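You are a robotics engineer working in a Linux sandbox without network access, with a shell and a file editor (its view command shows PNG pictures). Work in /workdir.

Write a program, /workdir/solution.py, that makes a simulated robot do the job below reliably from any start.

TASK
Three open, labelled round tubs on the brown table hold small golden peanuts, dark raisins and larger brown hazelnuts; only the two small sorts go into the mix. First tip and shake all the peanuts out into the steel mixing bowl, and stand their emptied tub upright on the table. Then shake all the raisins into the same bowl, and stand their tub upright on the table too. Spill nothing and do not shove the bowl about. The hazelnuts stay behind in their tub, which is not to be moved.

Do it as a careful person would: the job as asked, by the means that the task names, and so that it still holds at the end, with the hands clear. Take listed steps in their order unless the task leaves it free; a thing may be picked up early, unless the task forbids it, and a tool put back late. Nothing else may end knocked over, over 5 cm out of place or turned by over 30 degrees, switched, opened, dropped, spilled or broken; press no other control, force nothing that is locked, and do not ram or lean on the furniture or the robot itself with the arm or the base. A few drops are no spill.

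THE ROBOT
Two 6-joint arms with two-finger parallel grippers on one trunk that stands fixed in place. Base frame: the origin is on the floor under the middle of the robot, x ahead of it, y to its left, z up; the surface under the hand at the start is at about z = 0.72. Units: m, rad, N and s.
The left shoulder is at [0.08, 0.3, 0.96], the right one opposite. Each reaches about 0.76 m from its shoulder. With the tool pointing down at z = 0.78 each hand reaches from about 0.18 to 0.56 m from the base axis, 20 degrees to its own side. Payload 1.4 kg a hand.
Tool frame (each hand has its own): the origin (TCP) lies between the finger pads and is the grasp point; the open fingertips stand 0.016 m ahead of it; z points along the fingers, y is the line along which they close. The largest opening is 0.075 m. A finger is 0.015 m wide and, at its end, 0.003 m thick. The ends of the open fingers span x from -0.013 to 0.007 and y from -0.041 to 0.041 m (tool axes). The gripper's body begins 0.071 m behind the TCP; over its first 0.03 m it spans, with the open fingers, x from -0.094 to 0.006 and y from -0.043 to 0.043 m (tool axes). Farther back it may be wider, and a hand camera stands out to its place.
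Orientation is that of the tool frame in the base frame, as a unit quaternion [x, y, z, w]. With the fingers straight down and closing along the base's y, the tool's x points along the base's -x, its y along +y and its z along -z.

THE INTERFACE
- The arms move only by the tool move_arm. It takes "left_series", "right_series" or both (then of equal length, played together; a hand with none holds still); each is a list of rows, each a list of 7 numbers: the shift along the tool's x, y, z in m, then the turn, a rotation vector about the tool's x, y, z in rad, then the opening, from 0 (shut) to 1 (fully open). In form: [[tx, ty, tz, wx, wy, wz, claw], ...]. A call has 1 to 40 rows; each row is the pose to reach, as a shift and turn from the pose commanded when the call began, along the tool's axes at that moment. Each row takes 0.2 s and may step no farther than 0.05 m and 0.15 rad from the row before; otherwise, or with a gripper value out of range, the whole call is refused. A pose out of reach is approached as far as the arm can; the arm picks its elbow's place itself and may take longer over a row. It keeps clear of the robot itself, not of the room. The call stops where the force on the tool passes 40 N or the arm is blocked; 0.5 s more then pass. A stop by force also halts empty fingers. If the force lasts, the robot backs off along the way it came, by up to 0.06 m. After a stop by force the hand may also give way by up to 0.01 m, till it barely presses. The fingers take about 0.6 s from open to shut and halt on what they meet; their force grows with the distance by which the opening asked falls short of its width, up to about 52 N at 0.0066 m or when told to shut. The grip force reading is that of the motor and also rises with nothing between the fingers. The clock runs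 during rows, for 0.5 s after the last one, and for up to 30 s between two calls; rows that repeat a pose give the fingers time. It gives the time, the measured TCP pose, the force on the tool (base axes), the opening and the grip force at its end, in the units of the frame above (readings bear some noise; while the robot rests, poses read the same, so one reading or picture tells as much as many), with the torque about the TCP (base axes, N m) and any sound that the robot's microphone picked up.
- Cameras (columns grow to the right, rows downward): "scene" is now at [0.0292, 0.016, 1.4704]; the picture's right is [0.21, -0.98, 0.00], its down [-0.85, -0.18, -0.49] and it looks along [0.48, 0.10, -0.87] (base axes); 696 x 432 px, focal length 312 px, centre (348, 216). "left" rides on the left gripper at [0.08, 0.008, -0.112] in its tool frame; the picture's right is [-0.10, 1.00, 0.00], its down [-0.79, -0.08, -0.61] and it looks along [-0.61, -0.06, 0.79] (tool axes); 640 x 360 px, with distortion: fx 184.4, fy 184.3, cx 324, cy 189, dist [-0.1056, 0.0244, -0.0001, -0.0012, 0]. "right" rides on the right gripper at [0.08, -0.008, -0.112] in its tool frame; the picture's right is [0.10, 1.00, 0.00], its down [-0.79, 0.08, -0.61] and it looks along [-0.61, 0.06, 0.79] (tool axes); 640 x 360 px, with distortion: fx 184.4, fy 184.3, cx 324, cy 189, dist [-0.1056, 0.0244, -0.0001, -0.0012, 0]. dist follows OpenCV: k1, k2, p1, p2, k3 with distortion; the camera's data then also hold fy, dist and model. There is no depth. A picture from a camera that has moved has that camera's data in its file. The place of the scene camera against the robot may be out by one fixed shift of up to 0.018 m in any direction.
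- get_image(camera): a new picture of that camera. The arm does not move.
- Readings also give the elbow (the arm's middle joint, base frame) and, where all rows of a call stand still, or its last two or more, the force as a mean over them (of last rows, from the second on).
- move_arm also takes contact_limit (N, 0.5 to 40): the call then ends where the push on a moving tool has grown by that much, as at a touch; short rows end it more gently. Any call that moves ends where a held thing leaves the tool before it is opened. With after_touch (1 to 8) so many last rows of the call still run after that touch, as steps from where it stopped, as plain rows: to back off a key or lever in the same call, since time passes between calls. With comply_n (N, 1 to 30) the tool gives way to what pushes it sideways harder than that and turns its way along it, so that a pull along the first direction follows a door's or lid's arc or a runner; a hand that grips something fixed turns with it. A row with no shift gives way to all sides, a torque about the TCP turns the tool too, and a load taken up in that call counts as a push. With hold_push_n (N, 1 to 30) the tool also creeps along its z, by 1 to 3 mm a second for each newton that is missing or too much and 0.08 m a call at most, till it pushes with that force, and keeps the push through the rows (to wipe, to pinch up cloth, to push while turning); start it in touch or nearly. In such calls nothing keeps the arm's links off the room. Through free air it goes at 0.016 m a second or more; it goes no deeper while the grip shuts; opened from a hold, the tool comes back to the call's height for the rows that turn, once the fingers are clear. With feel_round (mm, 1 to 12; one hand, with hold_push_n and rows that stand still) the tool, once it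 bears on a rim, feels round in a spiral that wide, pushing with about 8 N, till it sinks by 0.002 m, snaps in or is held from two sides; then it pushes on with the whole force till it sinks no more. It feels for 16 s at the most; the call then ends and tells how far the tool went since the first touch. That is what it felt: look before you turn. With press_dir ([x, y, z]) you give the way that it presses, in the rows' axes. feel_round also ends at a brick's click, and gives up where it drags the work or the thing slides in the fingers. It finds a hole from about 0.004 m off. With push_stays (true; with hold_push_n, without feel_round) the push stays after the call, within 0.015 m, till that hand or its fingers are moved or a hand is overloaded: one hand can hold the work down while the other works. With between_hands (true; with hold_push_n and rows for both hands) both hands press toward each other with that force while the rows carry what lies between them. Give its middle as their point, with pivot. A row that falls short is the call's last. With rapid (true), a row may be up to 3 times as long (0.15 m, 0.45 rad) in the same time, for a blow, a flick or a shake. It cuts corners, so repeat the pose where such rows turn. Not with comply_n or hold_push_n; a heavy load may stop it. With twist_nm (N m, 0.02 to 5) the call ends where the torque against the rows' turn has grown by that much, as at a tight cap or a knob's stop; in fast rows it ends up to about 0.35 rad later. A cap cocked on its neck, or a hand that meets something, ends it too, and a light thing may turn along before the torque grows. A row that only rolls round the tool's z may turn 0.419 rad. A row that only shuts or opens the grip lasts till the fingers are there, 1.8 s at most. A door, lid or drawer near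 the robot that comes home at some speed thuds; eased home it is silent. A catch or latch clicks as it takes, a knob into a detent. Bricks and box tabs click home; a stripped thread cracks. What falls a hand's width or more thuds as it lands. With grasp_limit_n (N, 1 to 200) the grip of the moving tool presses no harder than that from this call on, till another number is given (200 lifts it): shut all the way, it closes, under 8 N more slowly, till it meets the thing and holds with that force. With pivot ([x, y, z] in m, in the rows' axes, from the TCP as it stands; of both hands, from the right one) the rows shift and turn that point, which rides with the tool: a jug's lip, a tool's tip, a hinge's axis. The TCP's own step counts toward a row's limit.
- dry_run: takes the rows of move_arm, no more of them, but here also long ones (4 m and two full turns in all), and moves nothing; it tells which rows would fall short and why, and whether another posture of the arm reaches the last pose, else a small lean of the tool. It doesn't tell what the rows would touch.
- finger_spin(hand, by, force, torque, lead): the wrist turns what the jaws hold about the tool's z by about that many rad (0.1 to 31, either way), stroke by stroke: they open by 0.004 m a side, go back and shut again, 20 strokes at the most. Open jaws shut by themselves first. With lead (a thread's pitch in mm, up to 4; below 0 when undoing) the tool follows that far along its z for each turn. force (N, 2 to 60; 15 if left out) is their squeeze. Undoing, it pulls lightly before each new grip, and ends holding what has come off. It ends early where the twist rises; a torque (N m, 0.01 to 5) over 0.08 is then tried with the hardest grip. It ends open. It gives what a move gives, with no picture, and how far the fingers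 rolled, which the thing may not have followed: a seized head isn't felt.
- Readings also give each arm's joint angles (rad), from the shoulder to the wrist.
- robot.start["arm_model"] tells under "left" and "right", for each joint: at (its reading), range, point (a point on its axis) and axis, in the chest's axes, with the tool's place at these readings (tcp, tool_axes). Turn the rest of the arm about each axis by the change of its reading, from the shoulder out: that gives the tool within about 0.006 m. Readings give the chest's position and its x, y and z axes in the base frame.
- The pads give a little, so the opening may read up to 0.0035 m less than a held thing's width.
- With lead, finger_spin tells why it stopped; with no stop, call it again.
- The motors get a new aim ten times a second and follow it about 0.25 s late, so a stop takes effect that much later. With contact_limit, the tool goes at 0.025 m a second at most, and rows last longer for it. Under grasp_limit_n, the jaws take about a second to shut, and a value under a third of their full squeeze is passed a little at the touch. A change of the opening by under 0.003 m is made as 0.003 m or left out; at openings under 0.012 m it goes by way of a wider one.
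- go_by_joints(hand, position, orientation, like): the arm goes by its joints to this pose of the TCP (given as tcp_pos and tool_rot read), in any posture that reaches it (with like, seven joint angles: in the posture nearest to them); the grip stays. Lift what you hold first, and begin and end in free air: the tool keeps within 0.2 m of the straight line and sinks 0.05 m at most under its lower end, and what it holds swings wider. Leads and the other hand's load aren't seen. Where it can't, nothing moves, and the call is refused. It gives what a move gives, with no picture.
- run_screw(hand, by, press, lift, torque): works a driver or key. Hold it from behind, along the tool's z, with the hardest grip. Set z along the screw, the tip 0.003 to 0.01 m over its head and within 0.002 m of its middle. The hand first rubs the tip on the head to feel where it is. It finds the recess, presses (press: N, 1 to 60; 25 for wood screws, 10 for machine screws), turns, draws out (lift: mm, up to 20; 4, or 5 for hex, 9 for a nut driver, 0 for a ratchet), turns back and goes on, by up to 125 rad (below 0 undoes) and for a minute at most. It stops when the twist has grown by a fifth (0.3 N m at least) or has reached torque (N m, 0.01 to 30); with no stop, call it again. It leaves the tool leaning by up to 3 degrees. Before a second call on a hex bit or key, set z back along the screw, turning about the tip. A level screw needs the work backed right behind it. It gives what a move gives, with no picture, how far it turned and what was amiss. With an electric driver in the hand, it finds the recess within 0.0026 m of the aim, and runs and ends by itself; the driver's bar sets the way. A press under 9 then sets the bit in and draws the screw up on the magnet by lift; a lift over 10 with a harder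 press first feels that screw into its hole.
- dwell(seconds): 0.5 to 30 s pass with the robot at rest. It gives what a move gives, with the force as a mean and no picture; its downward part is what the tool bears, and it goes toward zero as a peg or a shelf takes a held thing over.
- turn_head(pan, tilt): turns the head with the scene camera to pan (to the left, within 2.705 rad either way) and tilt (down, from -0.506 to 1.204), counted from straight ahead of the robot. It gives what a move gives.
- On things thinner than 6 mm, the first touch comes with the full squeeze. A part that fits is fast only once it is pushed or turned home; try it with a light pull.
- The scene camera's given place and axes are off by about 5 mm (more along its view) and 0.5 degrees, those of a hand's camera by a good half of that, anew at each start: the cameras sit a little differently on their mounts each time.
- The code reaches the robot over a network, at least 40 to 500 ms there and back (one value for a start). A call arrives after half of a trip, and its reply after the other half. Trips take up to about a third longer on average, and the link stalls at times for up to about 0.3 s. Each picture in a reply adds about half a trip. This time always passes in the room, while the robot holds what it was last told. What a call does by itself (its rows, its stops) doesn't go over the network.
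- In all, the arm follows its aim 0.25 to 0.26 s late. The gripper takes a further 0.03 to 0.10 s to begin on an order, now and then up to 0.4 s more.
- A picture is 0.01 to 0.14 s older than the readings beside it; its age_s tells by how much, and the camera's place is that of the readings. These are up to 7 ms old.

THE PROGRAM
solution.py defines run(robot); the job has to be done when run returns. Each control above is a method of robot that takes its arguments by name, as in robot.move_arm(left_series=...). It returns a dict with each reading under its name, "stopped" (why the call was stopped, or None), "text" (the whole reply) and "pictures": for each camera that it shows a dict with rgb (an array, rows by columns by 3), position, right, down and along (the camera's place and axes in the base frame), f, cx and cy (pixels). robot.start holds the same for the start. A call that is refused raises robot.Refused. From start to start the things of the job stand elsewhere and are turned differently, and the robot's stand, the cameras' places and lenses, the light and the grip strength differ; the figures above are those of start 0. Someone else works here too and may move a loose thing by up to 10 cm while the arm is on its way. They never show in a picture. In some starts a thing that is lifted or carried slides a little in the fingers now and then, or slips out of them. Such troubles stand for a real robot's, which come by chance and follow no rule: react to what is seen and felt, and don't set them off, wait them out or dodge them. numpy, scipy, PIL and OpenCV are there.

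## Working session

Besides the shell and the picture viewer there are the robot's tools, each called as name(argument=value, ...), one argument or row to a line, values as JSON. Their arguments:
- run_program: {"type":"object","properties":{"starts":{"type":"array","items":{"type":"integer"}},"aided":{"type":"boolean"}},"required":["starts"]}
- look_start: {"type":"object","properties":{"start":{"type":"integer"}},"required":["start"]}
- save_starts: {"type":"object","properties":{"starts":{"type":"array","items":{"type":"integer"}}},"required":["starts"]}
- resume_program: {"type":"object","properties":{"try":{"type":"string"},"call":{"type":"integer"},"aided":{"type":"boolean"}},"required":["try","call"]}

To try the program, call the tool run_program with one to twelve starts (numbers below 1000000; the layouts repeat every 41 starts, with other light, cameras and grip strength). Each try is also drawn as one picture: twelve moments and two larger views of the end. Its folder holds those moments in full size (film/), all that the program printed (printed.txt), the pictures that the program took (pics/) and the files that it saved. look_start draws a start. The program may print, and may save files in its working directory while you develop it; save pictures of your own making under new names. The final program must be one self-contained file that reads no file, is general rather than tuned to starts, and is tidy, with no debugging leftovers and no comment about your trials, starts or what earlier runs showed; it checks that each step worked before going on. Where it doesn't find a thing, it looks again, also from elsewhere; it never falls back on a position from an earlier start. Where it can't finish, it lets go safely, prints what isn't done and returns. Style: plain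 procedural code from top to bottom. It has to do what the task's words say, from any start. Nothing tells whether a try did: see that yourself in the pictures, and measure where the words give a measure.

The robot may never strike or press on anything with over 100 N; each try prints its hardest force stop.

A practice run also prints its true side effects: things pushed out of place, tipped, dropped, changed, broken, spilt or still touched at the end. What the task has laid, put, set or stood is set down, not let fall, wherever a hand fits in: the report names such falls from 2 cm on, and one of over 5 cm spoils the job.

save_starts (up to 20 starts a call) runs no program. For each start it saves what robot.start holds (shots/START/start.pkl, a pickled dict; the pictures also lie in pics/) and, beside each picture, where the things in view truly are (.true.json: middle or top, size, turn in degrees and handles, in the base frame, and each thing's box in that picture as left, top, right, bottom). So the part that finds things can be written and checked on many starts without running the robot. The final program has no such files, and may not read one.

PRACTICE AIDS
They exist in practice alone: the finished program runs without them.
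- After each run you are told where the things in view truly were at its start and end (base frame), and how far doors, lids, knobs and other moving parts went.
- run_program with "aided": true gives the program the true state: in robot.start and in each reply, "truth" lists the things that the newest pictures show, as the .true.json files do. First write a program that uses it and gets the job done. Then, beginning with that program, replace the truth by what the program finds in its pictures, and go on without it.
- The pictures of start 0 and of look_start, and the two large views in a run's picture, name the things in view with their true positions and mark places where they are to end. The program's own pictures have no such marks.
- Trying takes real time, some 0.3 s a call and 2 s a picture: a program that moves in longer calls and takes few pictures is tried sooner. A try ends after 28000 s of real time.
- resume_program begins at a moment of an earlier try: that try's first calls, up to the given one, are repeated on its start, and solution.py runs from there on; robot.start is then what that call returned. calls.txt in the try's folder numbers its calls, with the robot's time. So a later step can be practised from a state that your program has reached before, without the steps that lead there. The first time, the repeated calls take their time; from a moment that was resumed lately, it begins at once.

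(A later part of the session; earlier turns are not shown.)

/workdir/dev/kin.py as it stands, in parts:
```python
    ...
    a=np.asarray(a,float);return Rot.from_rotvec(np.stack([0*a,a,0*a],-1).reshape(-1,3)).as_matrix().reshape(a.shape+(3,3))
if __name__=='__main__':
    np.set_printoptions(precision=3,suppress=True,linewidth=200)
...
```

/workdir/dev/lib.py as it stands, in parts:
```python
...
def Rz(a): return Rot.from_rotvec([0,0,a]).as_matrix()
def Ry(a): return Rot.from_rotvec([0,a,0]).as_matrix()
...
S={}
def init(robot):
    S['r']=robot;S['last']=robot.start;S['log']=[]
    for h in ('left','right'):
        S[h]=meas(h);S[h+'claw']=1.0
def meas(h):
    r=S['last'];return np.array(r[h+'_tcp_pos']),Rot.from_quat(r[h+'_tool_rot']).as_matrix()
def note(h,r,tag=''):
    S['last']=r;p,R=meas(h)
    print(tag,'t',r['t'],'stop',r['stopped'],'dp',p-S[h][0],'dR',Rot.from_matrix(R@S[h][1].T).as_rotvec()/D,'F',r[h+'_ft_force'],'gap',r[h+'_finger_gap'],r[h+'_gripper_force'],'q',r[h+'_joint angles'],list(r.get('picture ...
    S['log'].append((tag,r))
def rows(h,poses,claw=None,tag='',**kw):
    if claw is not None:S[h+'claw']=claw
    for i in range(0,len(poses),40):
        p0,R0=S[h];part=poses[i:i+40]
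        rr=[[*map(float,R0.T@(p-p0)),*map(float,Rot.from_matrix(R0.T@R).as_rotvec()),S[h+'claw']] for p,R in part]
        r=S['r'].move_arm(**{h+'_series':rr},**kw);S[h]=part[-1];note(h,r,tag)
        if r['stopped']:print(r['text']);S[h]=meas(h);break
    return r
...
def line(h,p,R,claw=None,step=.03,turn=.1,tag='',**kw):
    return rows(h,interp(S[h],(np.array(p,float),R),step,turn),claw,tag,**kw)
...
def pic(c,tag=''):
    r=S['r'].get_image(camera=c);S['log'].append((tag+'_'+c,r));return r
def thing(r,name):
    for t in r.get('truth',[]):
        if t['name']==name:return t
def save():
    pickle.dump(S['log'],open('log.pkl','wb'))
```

View /workdir/runs/003_start11/film.png

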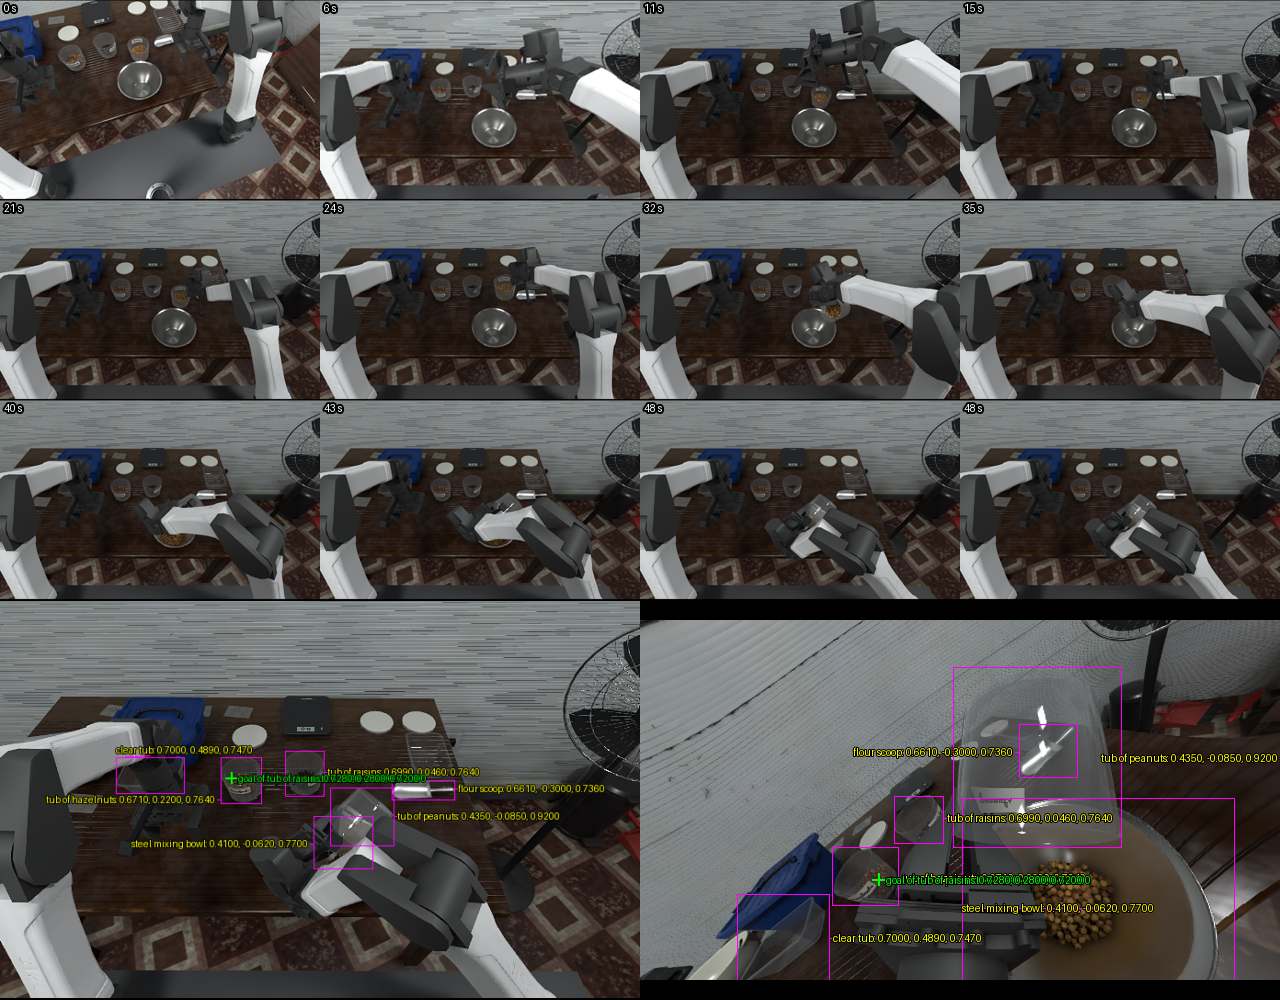

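```bash
cd /workdir; cat > dev/mont.py <<'E'
import sys,pickle,cv2,numpy as np
def mont(ims,out,cols=2,scale=1):
    H=max(i.shape[0] for i in ims);W=max(i.shape[1] for i in ims)
    ims=[np.pad(i,((0,H-i.shape[0]),(0,W-i.shape[1]),(0,0))) for i in ims]
    while len(ims)%cols:ims.append(np.zeros_like(ims[0]))
    m=np.vstack([np.hstack(ims[i:i+cols]) for i in range(0,len(ims),cols)])
    if scale!=1:m=cv2.resize(m,None,fx=scale,fy=scale,interpolation=cv2.INTER_AREA if scale<1 else cv2.INTER_CUBIC)
    cv2.imwrite(out,m)
def lab(rgb,t,g=0.75):
    im=(255*(rgb[:,:,::-1]/255.)**g).astype(np.uint8).copy();cv2.putText(im,t,(5,20),0,.6,(0,255,255),2);return im
if __name__=='__main__':
    log=pickle.load(open(sys.argv[1]+'/log.pkl','rb'))
    tags=sys.argv[2].split(',')
    ims=[lab(list(r['pictures'].values())[0]['rgb'],t) for t,r in log if t in tags and r.get('pictures')]
    mont(ims,'/workdir/dev/m0.png',int(sys.argv[3]) if len(sys.argv)>3 else 2)
E
python3 dev/mont.py runs/003_start11 pre_right,in_right,shut_right,lift_right,tau80_right,tau90_right,tau100_right,tau110_right
python3 - <<'E'
import pickle
for t,r in pickle.load(open('/workdir/runs/003_start11/log.pkl','rb')):
    for x in r.get('truth',[]):
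        if 'steel' in x['name']: print(t,x['centre'],x['yaw'])
E
```

```text
up [0.412, -0.062, 0.77] -60.0
show [0.412, -0.062, 0.77] -60.0
a_scene [0.412, -0.062, 0.77] -60.0
a_left [0.412, -0.062, 0.77] -60.0
show [0.412, -0.062, 0.77] -60.0
b_scene [0.412, -0.062, 0.77] -60.0
pre [0.412, -0.062, 0.77] -60.0
pre2 [0.412, -0.062, 0.77] -60.0
pre_right [0.412, -0.062, 0.77] -60.0
pre_scene [0.412, -0.062, 0.77] -60.0
in [0.412, -0.062, 0.77] -60.0
in_right [0.412, -0.062, 0.77] -60.0
in_scene [0.412, -0.062, 0.77] -60.0
shut [0.412, -0.062, 0.77] -60.0
shut_right [0.412, -0.062, 0.77] -60.0
shut_scene [0.412, -0.062, 0.77] -60.0
lift [0.412, -0.062, 0.77] -60.0
lift_right [0.412, -0.062, 0.77] -60.0
lift_scene [0.412, -0.062, 0.77] -60.0
over [0.41, -0.062, 0.77] -73.0
over_scene [0.41, -0.062, 0.77] -73.0
tau60 [0.41, -0.062, 0.77] -73.0
tau60_right [0.41, -0.062, 0.77] -73.0
tau60_scene [0.41, -0.062, 0.77] -73.0
tau80 [0.41, -0.062, 0.77] -73.0
tau80_right [0.41, -0.062, 0.77] -73.0
tau80_scene [0.41, -0.062, 0.77] -73.0
tau90 [0.41, -0.062, 0.77] -73.0
tau90_right [0.41, -0.062, 0.77] -73.0
tau90_scene [0.41, -0.062, 0.77] -73.0
tau100 [0.41, -0.062, 0.77] -73.0
tau100_right [0.41, -0.062, 0.77] -73.0
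tau100_scene [0.41, -0.062, 0.77] -73.0
tau110 [0.41, -0.062, 0.77] -73.0
tau110_right [0.41, -0.062, 0.77] -73.0
tau110_scene [0.41, -0.062, 0.77] -73.0
tau120 [0.41, -0.062, 0.77] -73.0
tau120_right [0.41, -0.062, 0.77] -73.0
tau120_scene [0.41, -0.062, 0.77] -73.0
tau130 [0.41, -0.062, 0.77] -73.0
tau130_right [0.41, -0.062, 0.77] -73.0
tau130_scene [0.41, -0.062, 0.77] -73.0
```

View /workdir/dev/m0.png

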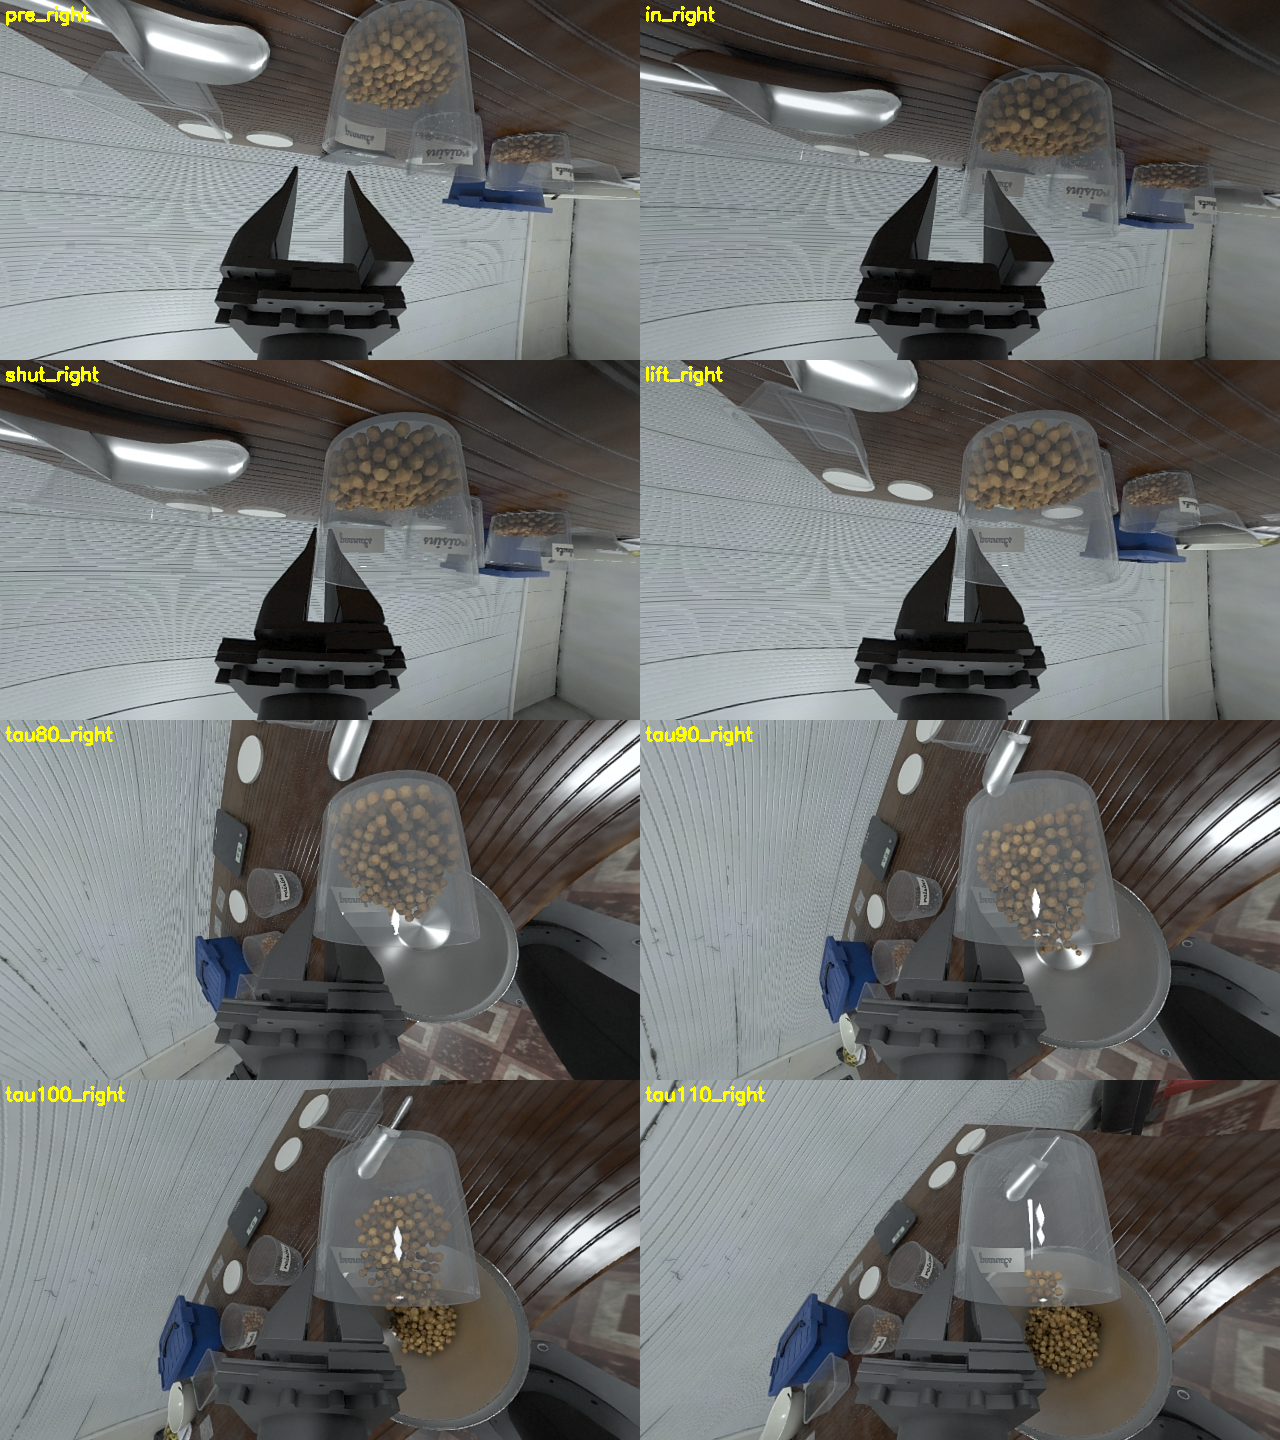

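```bash
cd /workdir; python3 dev/mont.py runs/003_start11 tau120_right,tau130_right,a_scene,b_scene,a_left,shut_scene; cat runs/003_start11/calls.txt | head -20 | cut -c1-200; sed -n 3,45p runs/003_start11/printed.txt | cut -c1-200 | grep -v -E "^(left)_|^chest"
```

```text
1 1.5 s turn_head
2 4.0 s move_arm
3 5.8 s go_by_joints
4 6.2 s get_image
5 6.8 s get_image
6 10.7 s move_arm
7 11.2 s get_image
8 12.7 s go_by_joints
9 14.2 s move_arm
10 14.5 s get_image
11 15.1 s get_image
12 17.2 s move_arm
13 17.6 s get_image
14 18.2 s get_image
15 19.8 s move_arm
16 20.3 s get_image
17 20.8 s get_image
18 23.3 s move_arm
19 23.8 s get_image
20 24.3 s get_image
t: 1.5
right_tcp_pos: [0.3983, -0.3004, 0.8845]
right_tool_rot: [0.0, 1.0, 0.003, 0.003]
right_ft_force: [-0.4, 0.3, -0.2]
right_ft_torque: [-0.02, -0.01, -0.02]
right_finger_gap: 0.0749
right_gripper_force: 0.0
right_joint angles: [-0.003, 0.468, 0.0, 1.628, 1.04, 1.564, -0.003]
right_elbow: [0.1989, -0.301, 1.1959]
head pan, tilt: [0.002, 0.899] dict_keys(['stopped', 'text', 't', 'left_tcp_pos', 'left_tool_rot', 'left_ft_force', 'left_ft_torque', 'left_finger_gap', 'left_gripper_force', 'left_joint angles', 'lef
up t 4.0 stop None dp [ 0.0006  0.0001 -0.0012] dR [0.23   0.4393 0.3434] F [5.0, -0.6, 3.4] gap 0.0749 0.2 q [0.176, -0.164, 0.0, 2.051, 0.487, 1.686, 0.124] [] wall 4266.1
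t: 4.0
right_tcp_pos: [0.4206, -0.2499, 0.9988]
right_tool_rot: [-0.002, 0.925, 0.003, 0.379]
right_ft_force: [5.0, -0.6, 3.4]
right_ft_torque: [0.02, 0.08, 0.08]
right_finger_gap: 0.0749
right_gripper_force: 0.2
right_joint angles: [0.176, -0.164, 0.0, 2.051, 0.487, 1.686, 0.124]
right_elbow: [0.037, -0.3041, 1.22]
right joints allow a turn about the tool's z of: [1.92, -2.269]
head pan, tilt: [0.002, 0.899] dict_keys(['stopped', 'text', 't', 'left_tcp_pos', 'left_tool_rot', 'left_ft_force', 'left_ft_torque', 'left_finger_gap', 'left_gripper_force', 'left_joint angles', 'lef
show t 5.8 stop None dp [-0.0009 -0.0019 -0.0025] dR [-0.3068  0.3813 -0.2604] F [-3.6, -1.1, -4.3] gap 0.0749 0.1 q [0.522, -0.093, 0.0, 1.798, 0.387, 0.771, -1.782] [] wall 4267.1
```

View /workdir/dev/m0.png

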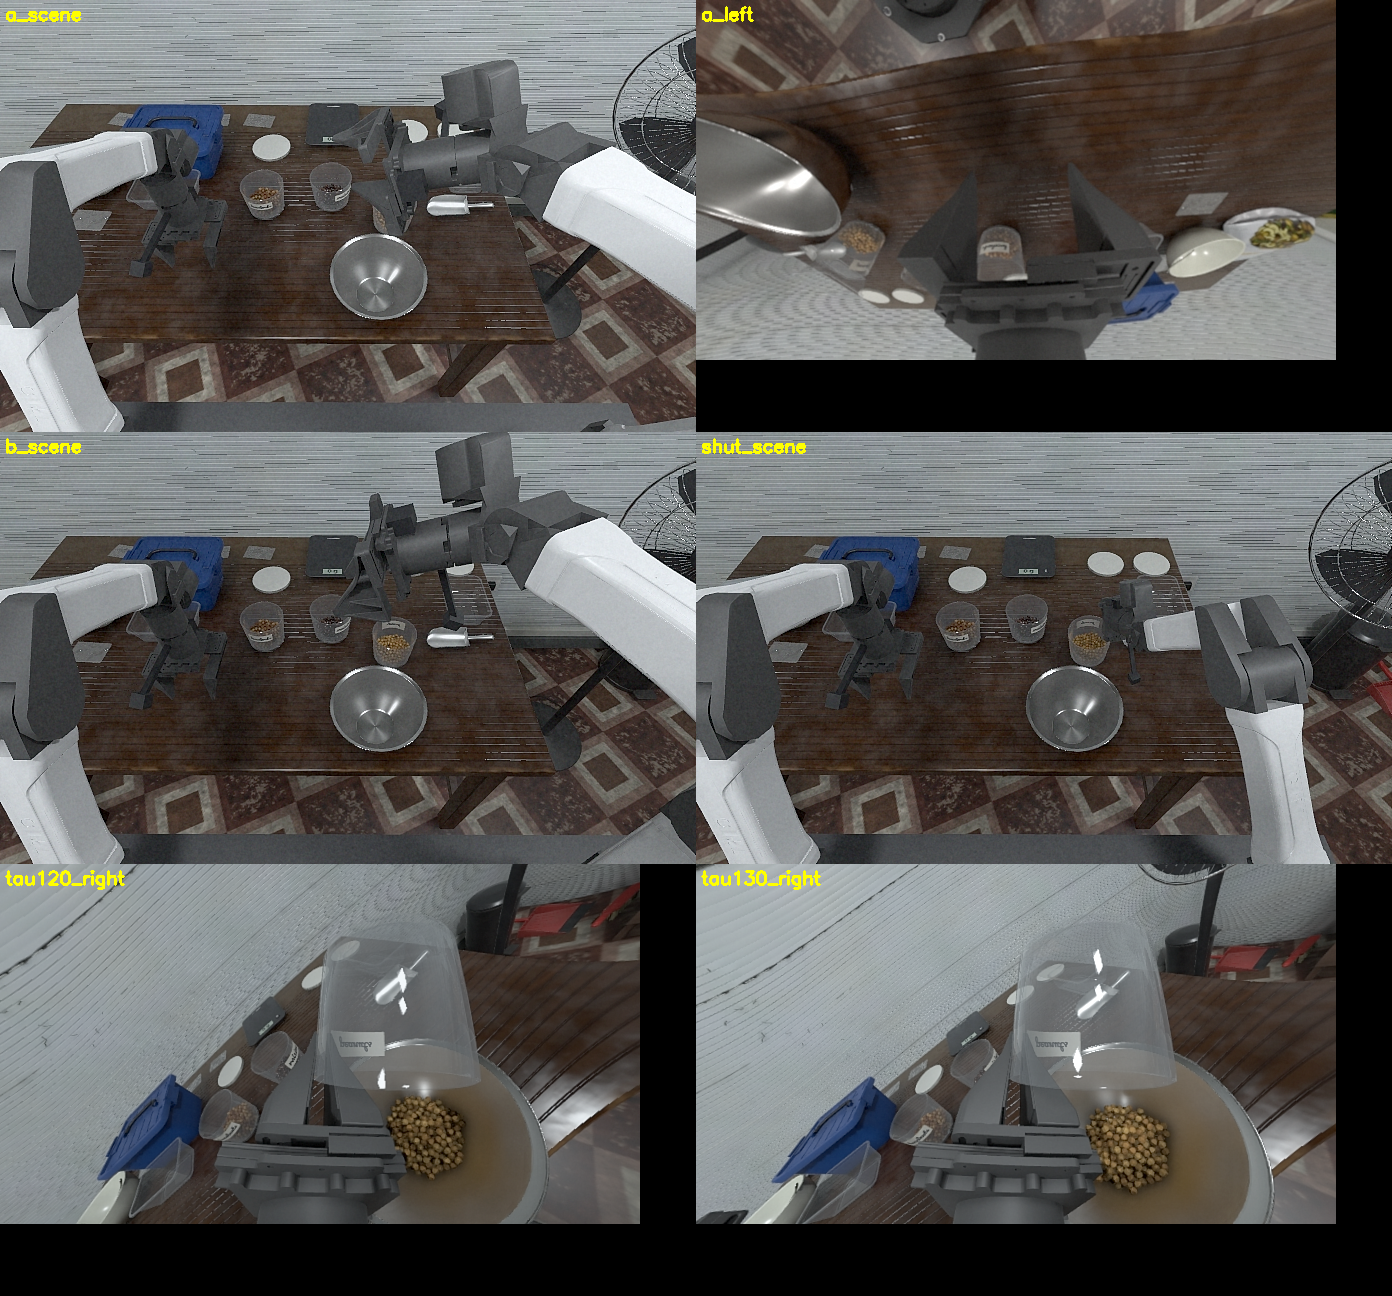

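```bash
cd /workdir; cat > dev/e2.py <<'E'
def settle(h,p,R,tag):
    pm,Rm=meas(h)
    line(h,S[h][0]+p-pm,R@Rm.T@S[h][1],tag=tag+'-fix')
    pm,Rm=meas(h);print('   err',pm-p,Rot.from_matrix(Rm@R.T).as_rotvec()/D)
def run(robot):
    init(robot)
    N='tub of raisins'
    pe=np.array(thing(robot.start,N)['centre']);bo=np.array(thing(robot.start,'steel mixing bowl')['centre'])
    r=robot.turn_head(pan=0.0,tilt=0.9)
    h='left'
    th=58*D;head=-24*D
    G=Ry(np.pi-th);g=np.array([0.012,.048,-.02])
    c=np.array([pe[0],pe[1],.808])
    Rt=Rz(head)
    p=c+Rt@g;R=Rt@G
    line(h,[.45,.25,.98],R,tag='up')
    line(h,p+[-.03,0,.09],R,claw=.6,tag='pre');pic(h,'pre0')
    line(h,p+[-.0,0,.06],R,claw=.6,tag='pre2');pic(h,'pre');pic('scene','pre')
    line(h,p+[0,0,.004],R,step=.012,tag='in');settle(h,p,R,'in');pic(h,'in');pic('scene','in')
    r=rows(h,[S[h]]*2,claw=0,tag='shut');pic(h,'shut');r=pic('scene','shut');print(thing(r,N))
    line(h,p+[0,0,.17],R,step=.02,tag='lift');pic(h,'lift');r=pic('scene','lift');print(thing(r,N))
    note(h,robot.dwell(seconds=1),'dwell')
    beta=-30*D;psi=228*D
    lip=np.array([np.cos(beta),np.sin(beta),0])*.053
    def pose(tau):
        Rt=Rz(psi)@Ry(tau)@Rz(-beta)
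        lp=np.array([bo[0]-.02*np.cos(psi),bo[1]-.02*np.sin(psi),.855+.11*max(np.cos(tau),0)])
        return lp+Rt@(g-lip),Rt@G
    line(h,*pose(0),tag='over');pic('scene','over')
    t0=0
    for t in (70,90,100,110,115):
        rows(h,[pose(x*D) for x in np.arange(t0+5,t+1,5)],tag=f'tau{t}');t0=t
        r=pic(h,f'tau{t}');print(thing(r,N))
    note(h,robot.dwell(seconds=3),'dwell');pic(h,'wait')
    for k in range(2):
        p1,R1=pose(115*D);ax=(R1@G.T)[:,2]
        rows(h,[(p1+ax*.012*(-1)**i,R1) for i in range(10)]+[(p1,R1)],tag='shake');pic(h,f'shake{k}')
    for t in (125,):
        rows(h,[pose(x*D) for x in np.arange(t0+5,t+1,5)],tag=f'tau{t}');t0=t
        r=pic(h,f'tau{t}');print(thing(r,N))
    rows(h,[pose(x*D) for x in np.arange(t0-5,-1,-5)],tag='back');pic(h,'back')
    line(h,p+[0,0,.17],R,tag='ret');r=pic('scene','ret');print(thing(r,N))
    line(h,p+[0,0,.03],R,tag='down');r=pic('scene','down');print(thing(r,N));pic(h,'down')
    r=line(h,p+[0,0,-.03],R,step=.005,contact_limit=5,tag='touch');r=pic('scene','touch');print(thing(r,N))
    r=rows(h,[S[h]]*2,claw=.5,tag='open');r=pic('scene','open');print(thing(r,N))
    line(h,p+[0,0,.17],R,step=.02,tag='lift');r=pic('scene','end');print(thing(r,N))
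    save()
E
cat dev/lib.py dev/e2.py > solution.py
```

```text
(no output)
```

run_program(
  starts=[11],
  aided=true,
)

```text
start 11: the program ran to its end; ended at 74 s after 51 calls; force stops 0; side effects: none; picture: runs/004_start11/film.png
truly, at the start (base frame, m): tub of peanuts middle [0.619, -0.113, 0.764], turned 86.0 degrees; steel mixing bowl middle [0.412, -0.062, 0.77], turned -60.0 degrees; brown table top [0.728, 0.28, 0.72], turned -90.0 degrees; tub of raisins middle [0.699, 0.046, 0.764], turned -43.0 degrees; flour scoop middle [0.661, -0.3, 0.736], turned -90.0 degrees; tub of hazelnuts middle [0.671, 0.22, 0.764], turned -90.0 degrees; clear tub middle [0.7, 0.489, 0.747], turned -90.0 degrees; clear tub middle [0.791, -0.33, 0.747], turned 0.0 degrees
truly, at the end (base frame, m): tub of peanuts middle [0.619, -0.113, 0.764], turned 86.0 degrees; steel mixing bowl middle [0.387, -0.071, 0.77], turned -53.0 degrees; brown table top [0.728, 0.28, 0.72], turned -90.0 degrees; tub of raisins middle [0.712, 0.045, 0.764], turned -35.0 degrees; tub of hazelnuts middle [0.671, 0.22, 0.764], turned -90.0 degrees; hazelnuts tub lid middle [0.91, 0.24, 0.724], turned -90.0 degrees; flour scoop middle [0.661, -0.3, 0.736], turned -90.0 degrees; right box latch middle [0.851, 0.364, 0.835], turned to 0.0 degrees (shut 0.0, open 80.0); kitchen scale middle [1.02, 0.05, 0.729], turned -90.0 degrees; clear tub middle [0.791, -0.33, 0.747], turned 0.0 degrees; raisins tub lid middle [0.991, -0.2, 0.724], turned -90.0 degrees; storage box lid middle [0.851, 0.489, 0.843], turned -90.0 degrees; small zip bag middle [1.05, 0.302, 0.722]; storage box handle middle [0.878, 0.489, 0.849], turned to -0.0 degrees (shut 0.0, open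 180.0); clear tub middle [0.7, 0.489, 0.747], turned -90.0 degrees; storage box middle [0.851, 0.489, 0.78], turned -90.0 degrees
truly, parts that move: right box latch turns from 0 (shut) to 80 (open) degrees: 0 at the start, 0 to 0 on the way, 0 at the end; storage box handle turns from 0 (shut) to 180 (open) degrees: -0 at the start, -0 to -0 on the way, -0 at the end; kitchen scale tare button slides from 0 (shut) to 2 (open) mm: -0 at the start, -0 to -0 on the way, -0 at the end
: [0.109, 0.106, 0.088], 'yaw': -43.0, 'tilt': 6, 'foot_top_z': [0.837, 0.937]}
down t 65.8 stop None dp [ 0.004  -0.0035 -0.0219] dR [-0.7673 -1.8925 -0.3692] F [1.3, 0.2, 3.4] gap 0.0101 56.3 q [0.29, 1.361, 0.0, 0.689, 0.045, 1.454, -0.07] [] wall 4533.2
{'name': 'tub of raisins', 'centre': [0.708, 0.044, 0.769], 'size': [0.109, 0.106, 0.088], 'yaw': -43.0, 'tilt': 7, 'foot_top_z': [0.716, 0.822]}
touch t 68.2 stop stopped in row 2 (left hand): the force on the tool changed by as much as was asked; the commanded pose now lies on the row's line, as far along as the tool got dp [ 0.0047 -0.0047  0.0394] dR [-1.0164 -2.1007 -0.4755] F [-1.4, 0.0, -0.3] gap 0.0101 56.5 q [0.291, 1.361, 0.0, 0.691, 0.042, 1.452, -0.066] [] wall 4536.4
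t: 68.2
left_tcp_pos: [0.7342, 0.0803, 0.7974]
left_tool_rot: [0.183, 0.845, -0.107, 0.491]
left_ft_force: [-1.4, 0.0, -0.3]
left_ft_torque: [-0.01, 0.05, 0.0]
left_finger_gap: 0.0101
left_gripper_force: 56.5
left_joint angles: [0.291, 1.361, 0.0, 0.691, 0.042, 1.452, -0.066]
left_elbow: [0.3261, 0.2201, 1.0147]
right_tcp_pos: [0.3983, -0.3002, 0.8845]
right_tool_rot: [0.0, 1.0, 0.003, 0.003]
right_ft_force: [0.8, 0.9, -0.3]
right_ft_torque: [-0.02, -0.01, 0.02]
right_finger_gap: 0.0749
right_gripper_force: 0.0
right_joint angles: [-0.003, 0.468, 0.0, 1.628, 1.04, 1.564, -0.003]
right_elbow: [0.199, -0.3001, 1.196]
left joints allow a turn about the tool's z of: [1.92, -2.094]
chest position: [-0.0, -0.0001, 0.9599]
chest axes: [[1.0, 0.0, 0.0], [0.0, 1.0, 0.0], [0.0, 0.0, 1.0]]
head pan, tilt: [0.0, 0.899]
stopped in row 2 (left hand): the force on the tool changed by as much as was asked; the commanded pose now lies on the row's line, as far along as the tool got
{'name': 'tub of raisins', 'centre': [0.708, 0.044, 0.769], 'size': [0.109, 0.106, 0.088], 'yaw': -43.0, 'tilt': 7, 'foot_top_z': [0.716, 0.822]}
open t 70.2 stop None dp [0.0003 0.0003 0.    ] dR [0. 0. 0.] F [2.1, -0.1, -0.1] gap 0.0371 0.0 q [0.291, 1.361, 0.0, 0.689, 0.042, 1.452, -0.066] [] wall 4538.5
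{'name': 'tub of raisins', 'centre': [0.712, 0.045, 0.764], 'size': [0.109, 0.106, 0.088], 'yaw': -35.0, 'tilt': 0, 'foot_top_z': [0.72, 0.808]}
lift t 73.2 stop None dp [ 0.0011 -0.0017 -0.0379] dR [-0.5303 -1.2599 -0.3101] F [-3.5, 1.2, 0.6] gap 0.0371 0.1 q [0.29, 1.307, 0.0, 0.295, 0.508, 1.456, -0.07] [] wall 4541.0
{'name': 'tub of raisins', 'centre': [0.712, 0.045, 0.764], 'size': [0.109, 0.106, 0.088], 'yaw': -35.0, 'tilt': 0, 'foot_top_z': [0.72, 0.808]}
```

```bash
cd /workdir; grep -E "^[a-z0-9-]+ t |err|^\{" runs/004_start11/printed.txt | sed -e "s/'size': [^]]*\], //; s/'name': //; s/ wall.*//" | cut -c1-220 | head -40; python3 - <<'E'
import pickle
l=None
for t,r in pickle.load(open('/workdir/runs/004_start11/log.pkl','rb')):
    for x in r.get('truth',[]):
        if 'steel' in x['name'] and x['centre']!=l: print(t,x['centre'],x['yaw']);l=x['centre']
E
python3 dev/mont.py runs/004_start11 pre0_left,shut_left,tau90_left,tau110_left,wait_left,shake0_left,shake1_left,tau125_left
```

```text
up t 4.6 stop None dp [ 0.0002  0.     -0.0024] dR [0.3003 0.7716 0.1814] F [5.1, -1.1, 1.6] gap 0.0749 0.1 q [0.01, -0.141, 0.0, 2.251, 0.073, 1.232, -0.227] []
pre t 7.7 stop None dp [-0.001   0.001   0.0052] dR [ 0.0563 -0.9632 -0.2817] F [-13.2, 4.7, 0.6] gap 0.0449 0.1 q [0.304, 1.018, 0.0, 1.009, 0.091, 1.471, -0.07] []
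pre2 t 9.8 stop None dp [ 0.     -0.0027  0.0078] dR [-0.0524 -0.9405 -0.0856] F [-17.6, 4.9, 1.4] gap 0.0449 0.0 q [0.293, 1.253, 0.0, 0.656, 0.206, 1.466, -0.07] []
in t 12.8 stop None dp [ 0.0001 -0.0017  0.0075] dR [ 0.1416 -0.2417  0.0924] F [0.3, -0.4, 0.9] gap 0.0449 0.2 q [0.293, 1.346, 0.0, 0.688, 0.096, 1.468, -0.07] []
in-fix t 14.0 stop None dp [-0.0003 -0.0019  0.0055] dR [ 0.3042 -0.3855  0.1731] F [-5.1, 2.5, 0.9] gap 0.0449 0.0 q [0.29, 1.37, 0.0, 0.688, 0.075, 1.464, -0.07] []
   err [-0.0004 -0.0003 -0.002 ] [ 0.1625 -0.1438  0.0809]
shut t 16.5 stop None dp [ 0.0035 -0.0047  0.0147] dR [-0.8155 -1.5705 -0.4407] F [-2.6, 0.6, 1.8] gap 0.0109 55.2 q [0.29, 1.367, 0.0, 0.679, 0.061, 1.45, -0.066] []
{'tub of raisins', 'centre': [0.706, 0.045, 0.768], 'yaw': -43.0, 'tilt': 6, 'foot_top_z': [0.717, 0.819]}
lift t 19.9 stop None dp [-0.004   0.0002 -0.0483] dR [ 0.266   1.0402 -0.1256] F [-2.1, 1.5, 0.2] gap 0.0109 56.4 q [0.29, 1.316, 0.0, 0.291, 0.543, 1.457, -0.07] []
{'tub of raisins', 'centre': [0.696, 0.05, 0.882], 'yaw': -43.0, 'tilt': 5, 'foot_top_z': [0.833, 0.931]}
dwell t 23.0 stop None dp [-0.004   0.0003 -0.048 ] dR [ 0.1357  0.9089 -0.1893] F [-0.4, -0.1, 0.6] gap 0.0109 56.0 q [0.29, 1.316, 0.0, 0.291, 0.543, 1.457, -0.07] []
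over t 26.6 stop None dp [ 0.0002  0.0038 -0.0456] dR [ 0.8122 -0.494   0.7187] F [4.7, -0.9, -0.7] gap 0.0109 55.4 q [0.426, 0.962, 0.0, 0.909, 0.929, 0.614, -1.166] []
tau70 t 30.9 stop None dp [-0.004   0.0005 -0.042 ] dR [-1.0396  0.8947  0.0807] F [-4.6, 5.0, -0.8] gap 0.0109 56.6 q [0.843, 0.81, 0.0, 1.11, 0.796, 1.847, -1.278] []
{'tub of raisins', 'centre': [0.465, -0.002, 0.885], 'yaw': -106.0, 'tilt': 70, 'foot_top_z': [0.809, 0.961]}
tau90 t 33.1 stop None dp [-0.002   0.0023 -0.0402] dR [-0.6334  0.3355  0.4075] F [-2.9, 7.1, 1.4] gap 0.0109 56.0 q [0.969, 0.935, 0.0, 1.127, 0.707, 2.225, -1.299] []
{'tub of raisins', 'centre': [0.457, -0.012, 0.868], 'yaw': -46.0, 'tilt': 90, 'foot_top_z': [0.804, 0.931]}
tau100 t 35.1 stop None dp [-0.0013  0.0002 -0.0453] dR [-1.1051  0.9045 -0.0662] F [2.4, -6.0, -0.9] gap 0.0105 55.8 q [1.021, 1.018, 0.0, 1.068, 0.717, 2.386, -1.316] []
{'tub of raisins', 'centre': [0.453, -0.022, 0.868], 'yaw': -4.0, 'tilt': 99, 'foot_top_z': [0.799, 0.937]}
tau110 t 36.9 stop None dp [-0.0025  0.0014 -0.0475] dR [-1.4067  1.123  -0.0483] F [-3.5, 13.1, 1.7] gap 0.0105 56.1 q [1.065, 1.1, 0.0, 1.012, 0.731, 2.552, -1.328] []
{'tub of raisins', 'centre': [0.445, -0.029, 0.871], 'yaw': 17.0, 'tilt': 109, 'foot_top_z': [0.799, 0.944]}
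tau115 t 38.6 stop None dp [-0.0019  0.0009 -0.044 ] dR [-1.6113  0.6188  0.0902] F [-3.7, 9.1, 0.7] gap 0.0105 55.3 q [1.084, 1.147, 0.0, 0.963, 0.749, 2.642, -1.335] []
{'tub of raisins', 'centre': [0.441, -0.034, 0.876], 'yaw': 22.0, 'tilt': 114, 'foot_top_z': [0.802, 0.951]}
dwell t 43.1 stop None dp [-0.002   0.0007 -0.0439] dR [-1.6113  0.6188  0.0902] F [-1.6, 6.9, 0.1] gap 0.0105 55.7 q [1.084, 1.147, 0.0, 0.963, 0.747, 2.642, -1.335] []
shake t 46.7 stop None dp [-0.0009  0.0007 -0.0435] dR [-0.5954  0.1558 -0.211 ] F [-2.2, 9.1, 1.5] gap 0.0101 55.9 q [1.084, 1.15, 0.0, 0.967, 0.737, 2.656, -1.356] []
shake t 50.4 stop None dp [-0.0017  0.0022 -0.0435] dR [-0.5073  0.1971 -0.1507] F [-1.9, 5.4, 0.2] gap 0.0101 56.0 q [1.084, 1.143, 0.0, 0.983, 0.731, 2.656, -1.354] []
tau125 t 52.3 stop None dp [-0.0009  0.0016 -0.0387] dR [-1.0463  0.0786  0.0095] F [-1.6, 12.8, 3.0] gap 0.0101 55.7 q [1.114, 1.243, 0.0, 0.883, 0.761, 2.82, -1.377] []
{'tub of raisins', 'centre': [0.434, -0.043, 0.884], 'yaw': 29.0, 'tilt': 125, 'foot_top_z': [0.809, 0.959]}
back t 58.9 stop None dp [-0.0014  0.0008 -0.0369] dR [ 0.4393 -0.8818  0.1135] F [-9.3, 2.2, 0.0] gap 0.0101 56.3 q [0.431, 0.958, 0.0, 0.881, 0.958, 0.609, -1.175] []
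ret t 63.2 stop None dp [-0.0024 -0.0008 -0.0414] dR [ 0.0742 -0.1818 -0.4952] F [-6.7, 1.4, 0.2] gap 0.0101 55.8 q [0.29, 1.288, 0.0, 0.335, 0.508, 1.454, -0.077] []
{'tub of raisins', 'centre': [0.697, 0.047, 0.887], 'yaw': -43.0, 'tilt': 6, 'foot_top_z': [0.837, 0.937]}
down t 65.8 stop None dp [ 0.004  -0.0035 -0.0219] dR [-0.7673 -1.8925 -0.3692] F [1.3, 0.2, 3.4] gap 0.0101 56.3 q [0.29, 1.361, 0.0, 0.689, 0.045, 1.454, -0.07] []
{'tub of raisins', 'centre': [0.708, 0.044, 0.769], 'yaw': -43.0, 'tilt': 7, 'foot_top_z': [0.716, 0.822]}
touch t 68.2 stop stopped in row 2 (left hand): the force on the tool changed by as much as was asked; the commanded pose now lies on the row's line, as far along as the tool got dp [ 0.0047 -0.0047  0.0394] dR [-1.0164 
{'tub of raisins', 'centre': [0.708, 0.044, 0.769], 'yaw': -43.0, 'tilt': 7, 'foot_top_z': [0.716, 0.822]}
open t 70.2 stop None dp [0.0003 0.0003 0.    ] dR [0. 0. 0.] F [2.1, -0.1, -0.1] gap 0.0371 0.0 q [0.291, 1.361, 0.0, 0.689, 0.042, 1.452, -0.066] []
{'tub of raisins', 'centre': [0.712, 0.045, 0.764], 'yaw': -35.0, 'tilt': 0, 'foot_top_z': [0.72, 0.808]}
lift t 73.2 stop None dp [ 0.0011 -0.0017 -0.0379] dR [-0.5303 -1.2599 -0.3101] F [-3.5, 1.2, 0.6] gap 0.0371 0.1 q [0.29, 1.307, 0.0, 0.295, 0.508, 1.456, -0.07] []
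{'tub of raisins', 'centre': [0.712, 0.045, 0.764], 'yaw': -35.0, 'tilt': 0, 'foot_top_z': [0.72, 0.808]}
up [0.412, -0.062, 0.77] -60.0
over [0.386, -0.071, 0.77] -52.0
tau90 [0.387, -0.071, 0.771] -51.0
tau100 [0.386, -0.071, 0.77] -51.0
back [0.387, -0.071, 0.77] -53.0
```

View /workdir/dev/m0.png

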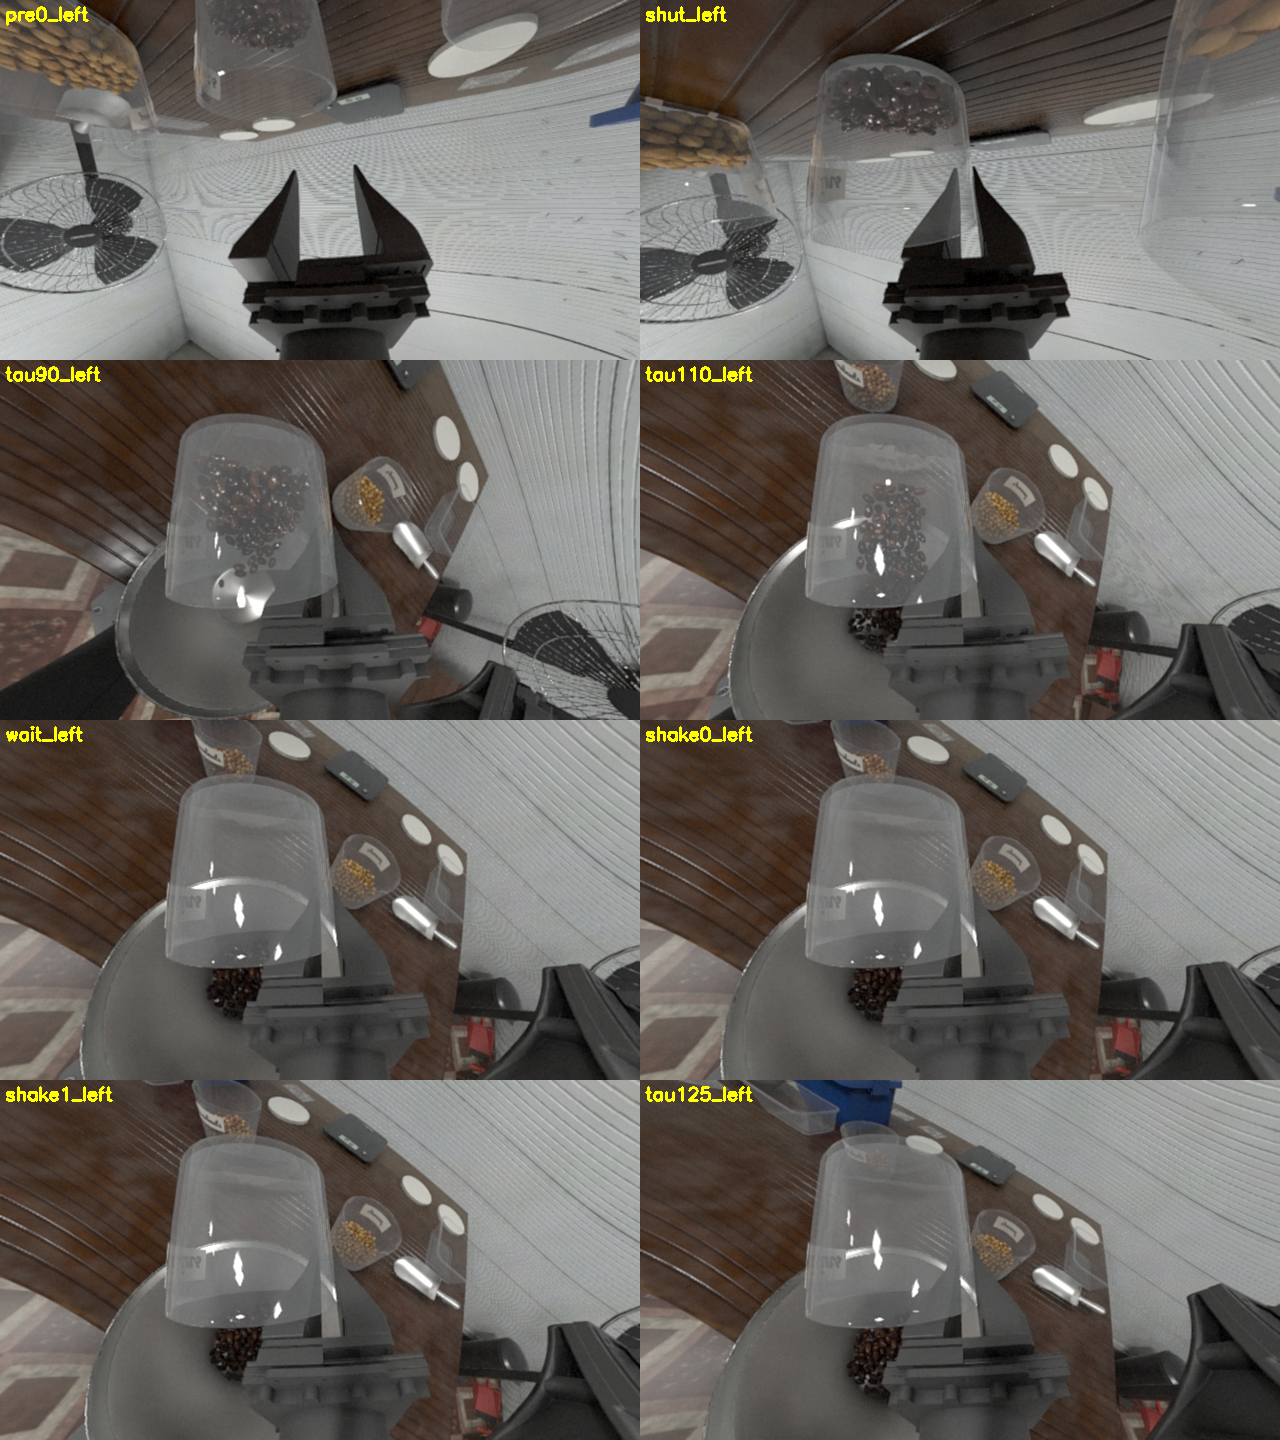

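```bash
cd /workdir; cat > dev/ov.py <<'E'
import pickle,cv2,numpy as np,sys
from scipy.spatial.transform import Rotation as Rot
from mont import *
def project(c,P):
    d=P-c['position'];z=d@c['along'];x=d@c['right']/z;y=d@c['down']/z
    if 'dist' in c:
        k1,k2,p1,p2,k3=c['dist'];r=x*x+y*y;s=1+k1*r+k2*r*r+k3*r**3
        x,y=x*s+2*p1*x*y+p2*(r+2*x*x),y*s+p1*(r+2*y*y)+2*p2*x*y
    uv=np.stack([c['cx']+c['f']*x,c['cy']+c.get('fy',c['f'])*y],-1)
    uv[z<0.01]=-1000
    return uv
a=np.linspace(0,2*np.pi,48,endpoint=False)
def circ(c,r,z): return np.stack([c[0]+r*np.cos(a),c[1]+r*np.sin(a),z+0*a],-1)
def dots(im,uv,k,col):
    for u in uv:
        if np.abs(u).max()<2000: cv2.circle(im,(int((u[0]+.5)*k),int((u[1]+.5)*k)),1,col,-1)
if __name__=='__main__':
    log=dict(pickle.load(open('/workdir/runs/003_start11/log.pkl','rb')))
    ims=[]
    for t in ('a_scene','b_scene'):
        r=log[t];c=r['pictures']['scene'];k=3
        im=cv2.resize(lab(c['rgb'],t,.6),None,fx=k,fy=k,interpolation=cv2.INTER_CUBIC)
        for x in r['truth']:
            if x['name'].startswith('tub of'):
                dots(im,project(c,circ(x['centre'],.053,.808)),k,(0,255,0));dots(im,project(c,circ(x['centre'],.046,.72)),k,(0,255,0))
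            if 'steel' in x['name']:
                dots(im,project(c,circ(x['centre'],.1,.82)),k,(0,255,0));dots(im,project(c,circ(x['centre'],.04,.72)),k,(0,255,0))
        p=np.array(r['right_tcp_pos']);R=Rot.from_quat(r['right_tool_rot']).as_matrix()
        def seg(u,v,col=(0,0,255)):
            dots(im,project(c,p+np.linspace(u,v,25)@R.T),k,col)
        seg([0,0,0],[0,0,-.1]);seg([-.044,0,-.07],[-.044,0,-.1663]);seg([0,-.0375,.016],[0,.0375,.016])
        for y in (-.043,.043):
            seg([-.094,y,-.071],[.006,y,-.071],(255,255,0))
        for x in (-.094,.006):
            seg([x,-.043,-.071],[x,.043,-.071],(255,255,0))
        seg([-.044,0,-.14],[.08,-.008,-.112],(255,0,255))
        ims.append(im[0:340*k,230*k:620*k])
    mont([i[0:700] for i in ims[:1]]+[ims[1][:1000]],'/workdir/dev/m0.png',1)
E
cd dev; python3 ov.py
```

```text
Traceback (most recent call last):
  File "/workdir/dev/ov.py", line 28, in <module>
    p=np.array(r['right_tcp_pos']);R=Rot.from_quat(r['right_tool_rot']).as_matrix()
               ~^^^^^^^^^^^^^^^^^
KeyError: 'right_tcp_pos'
```

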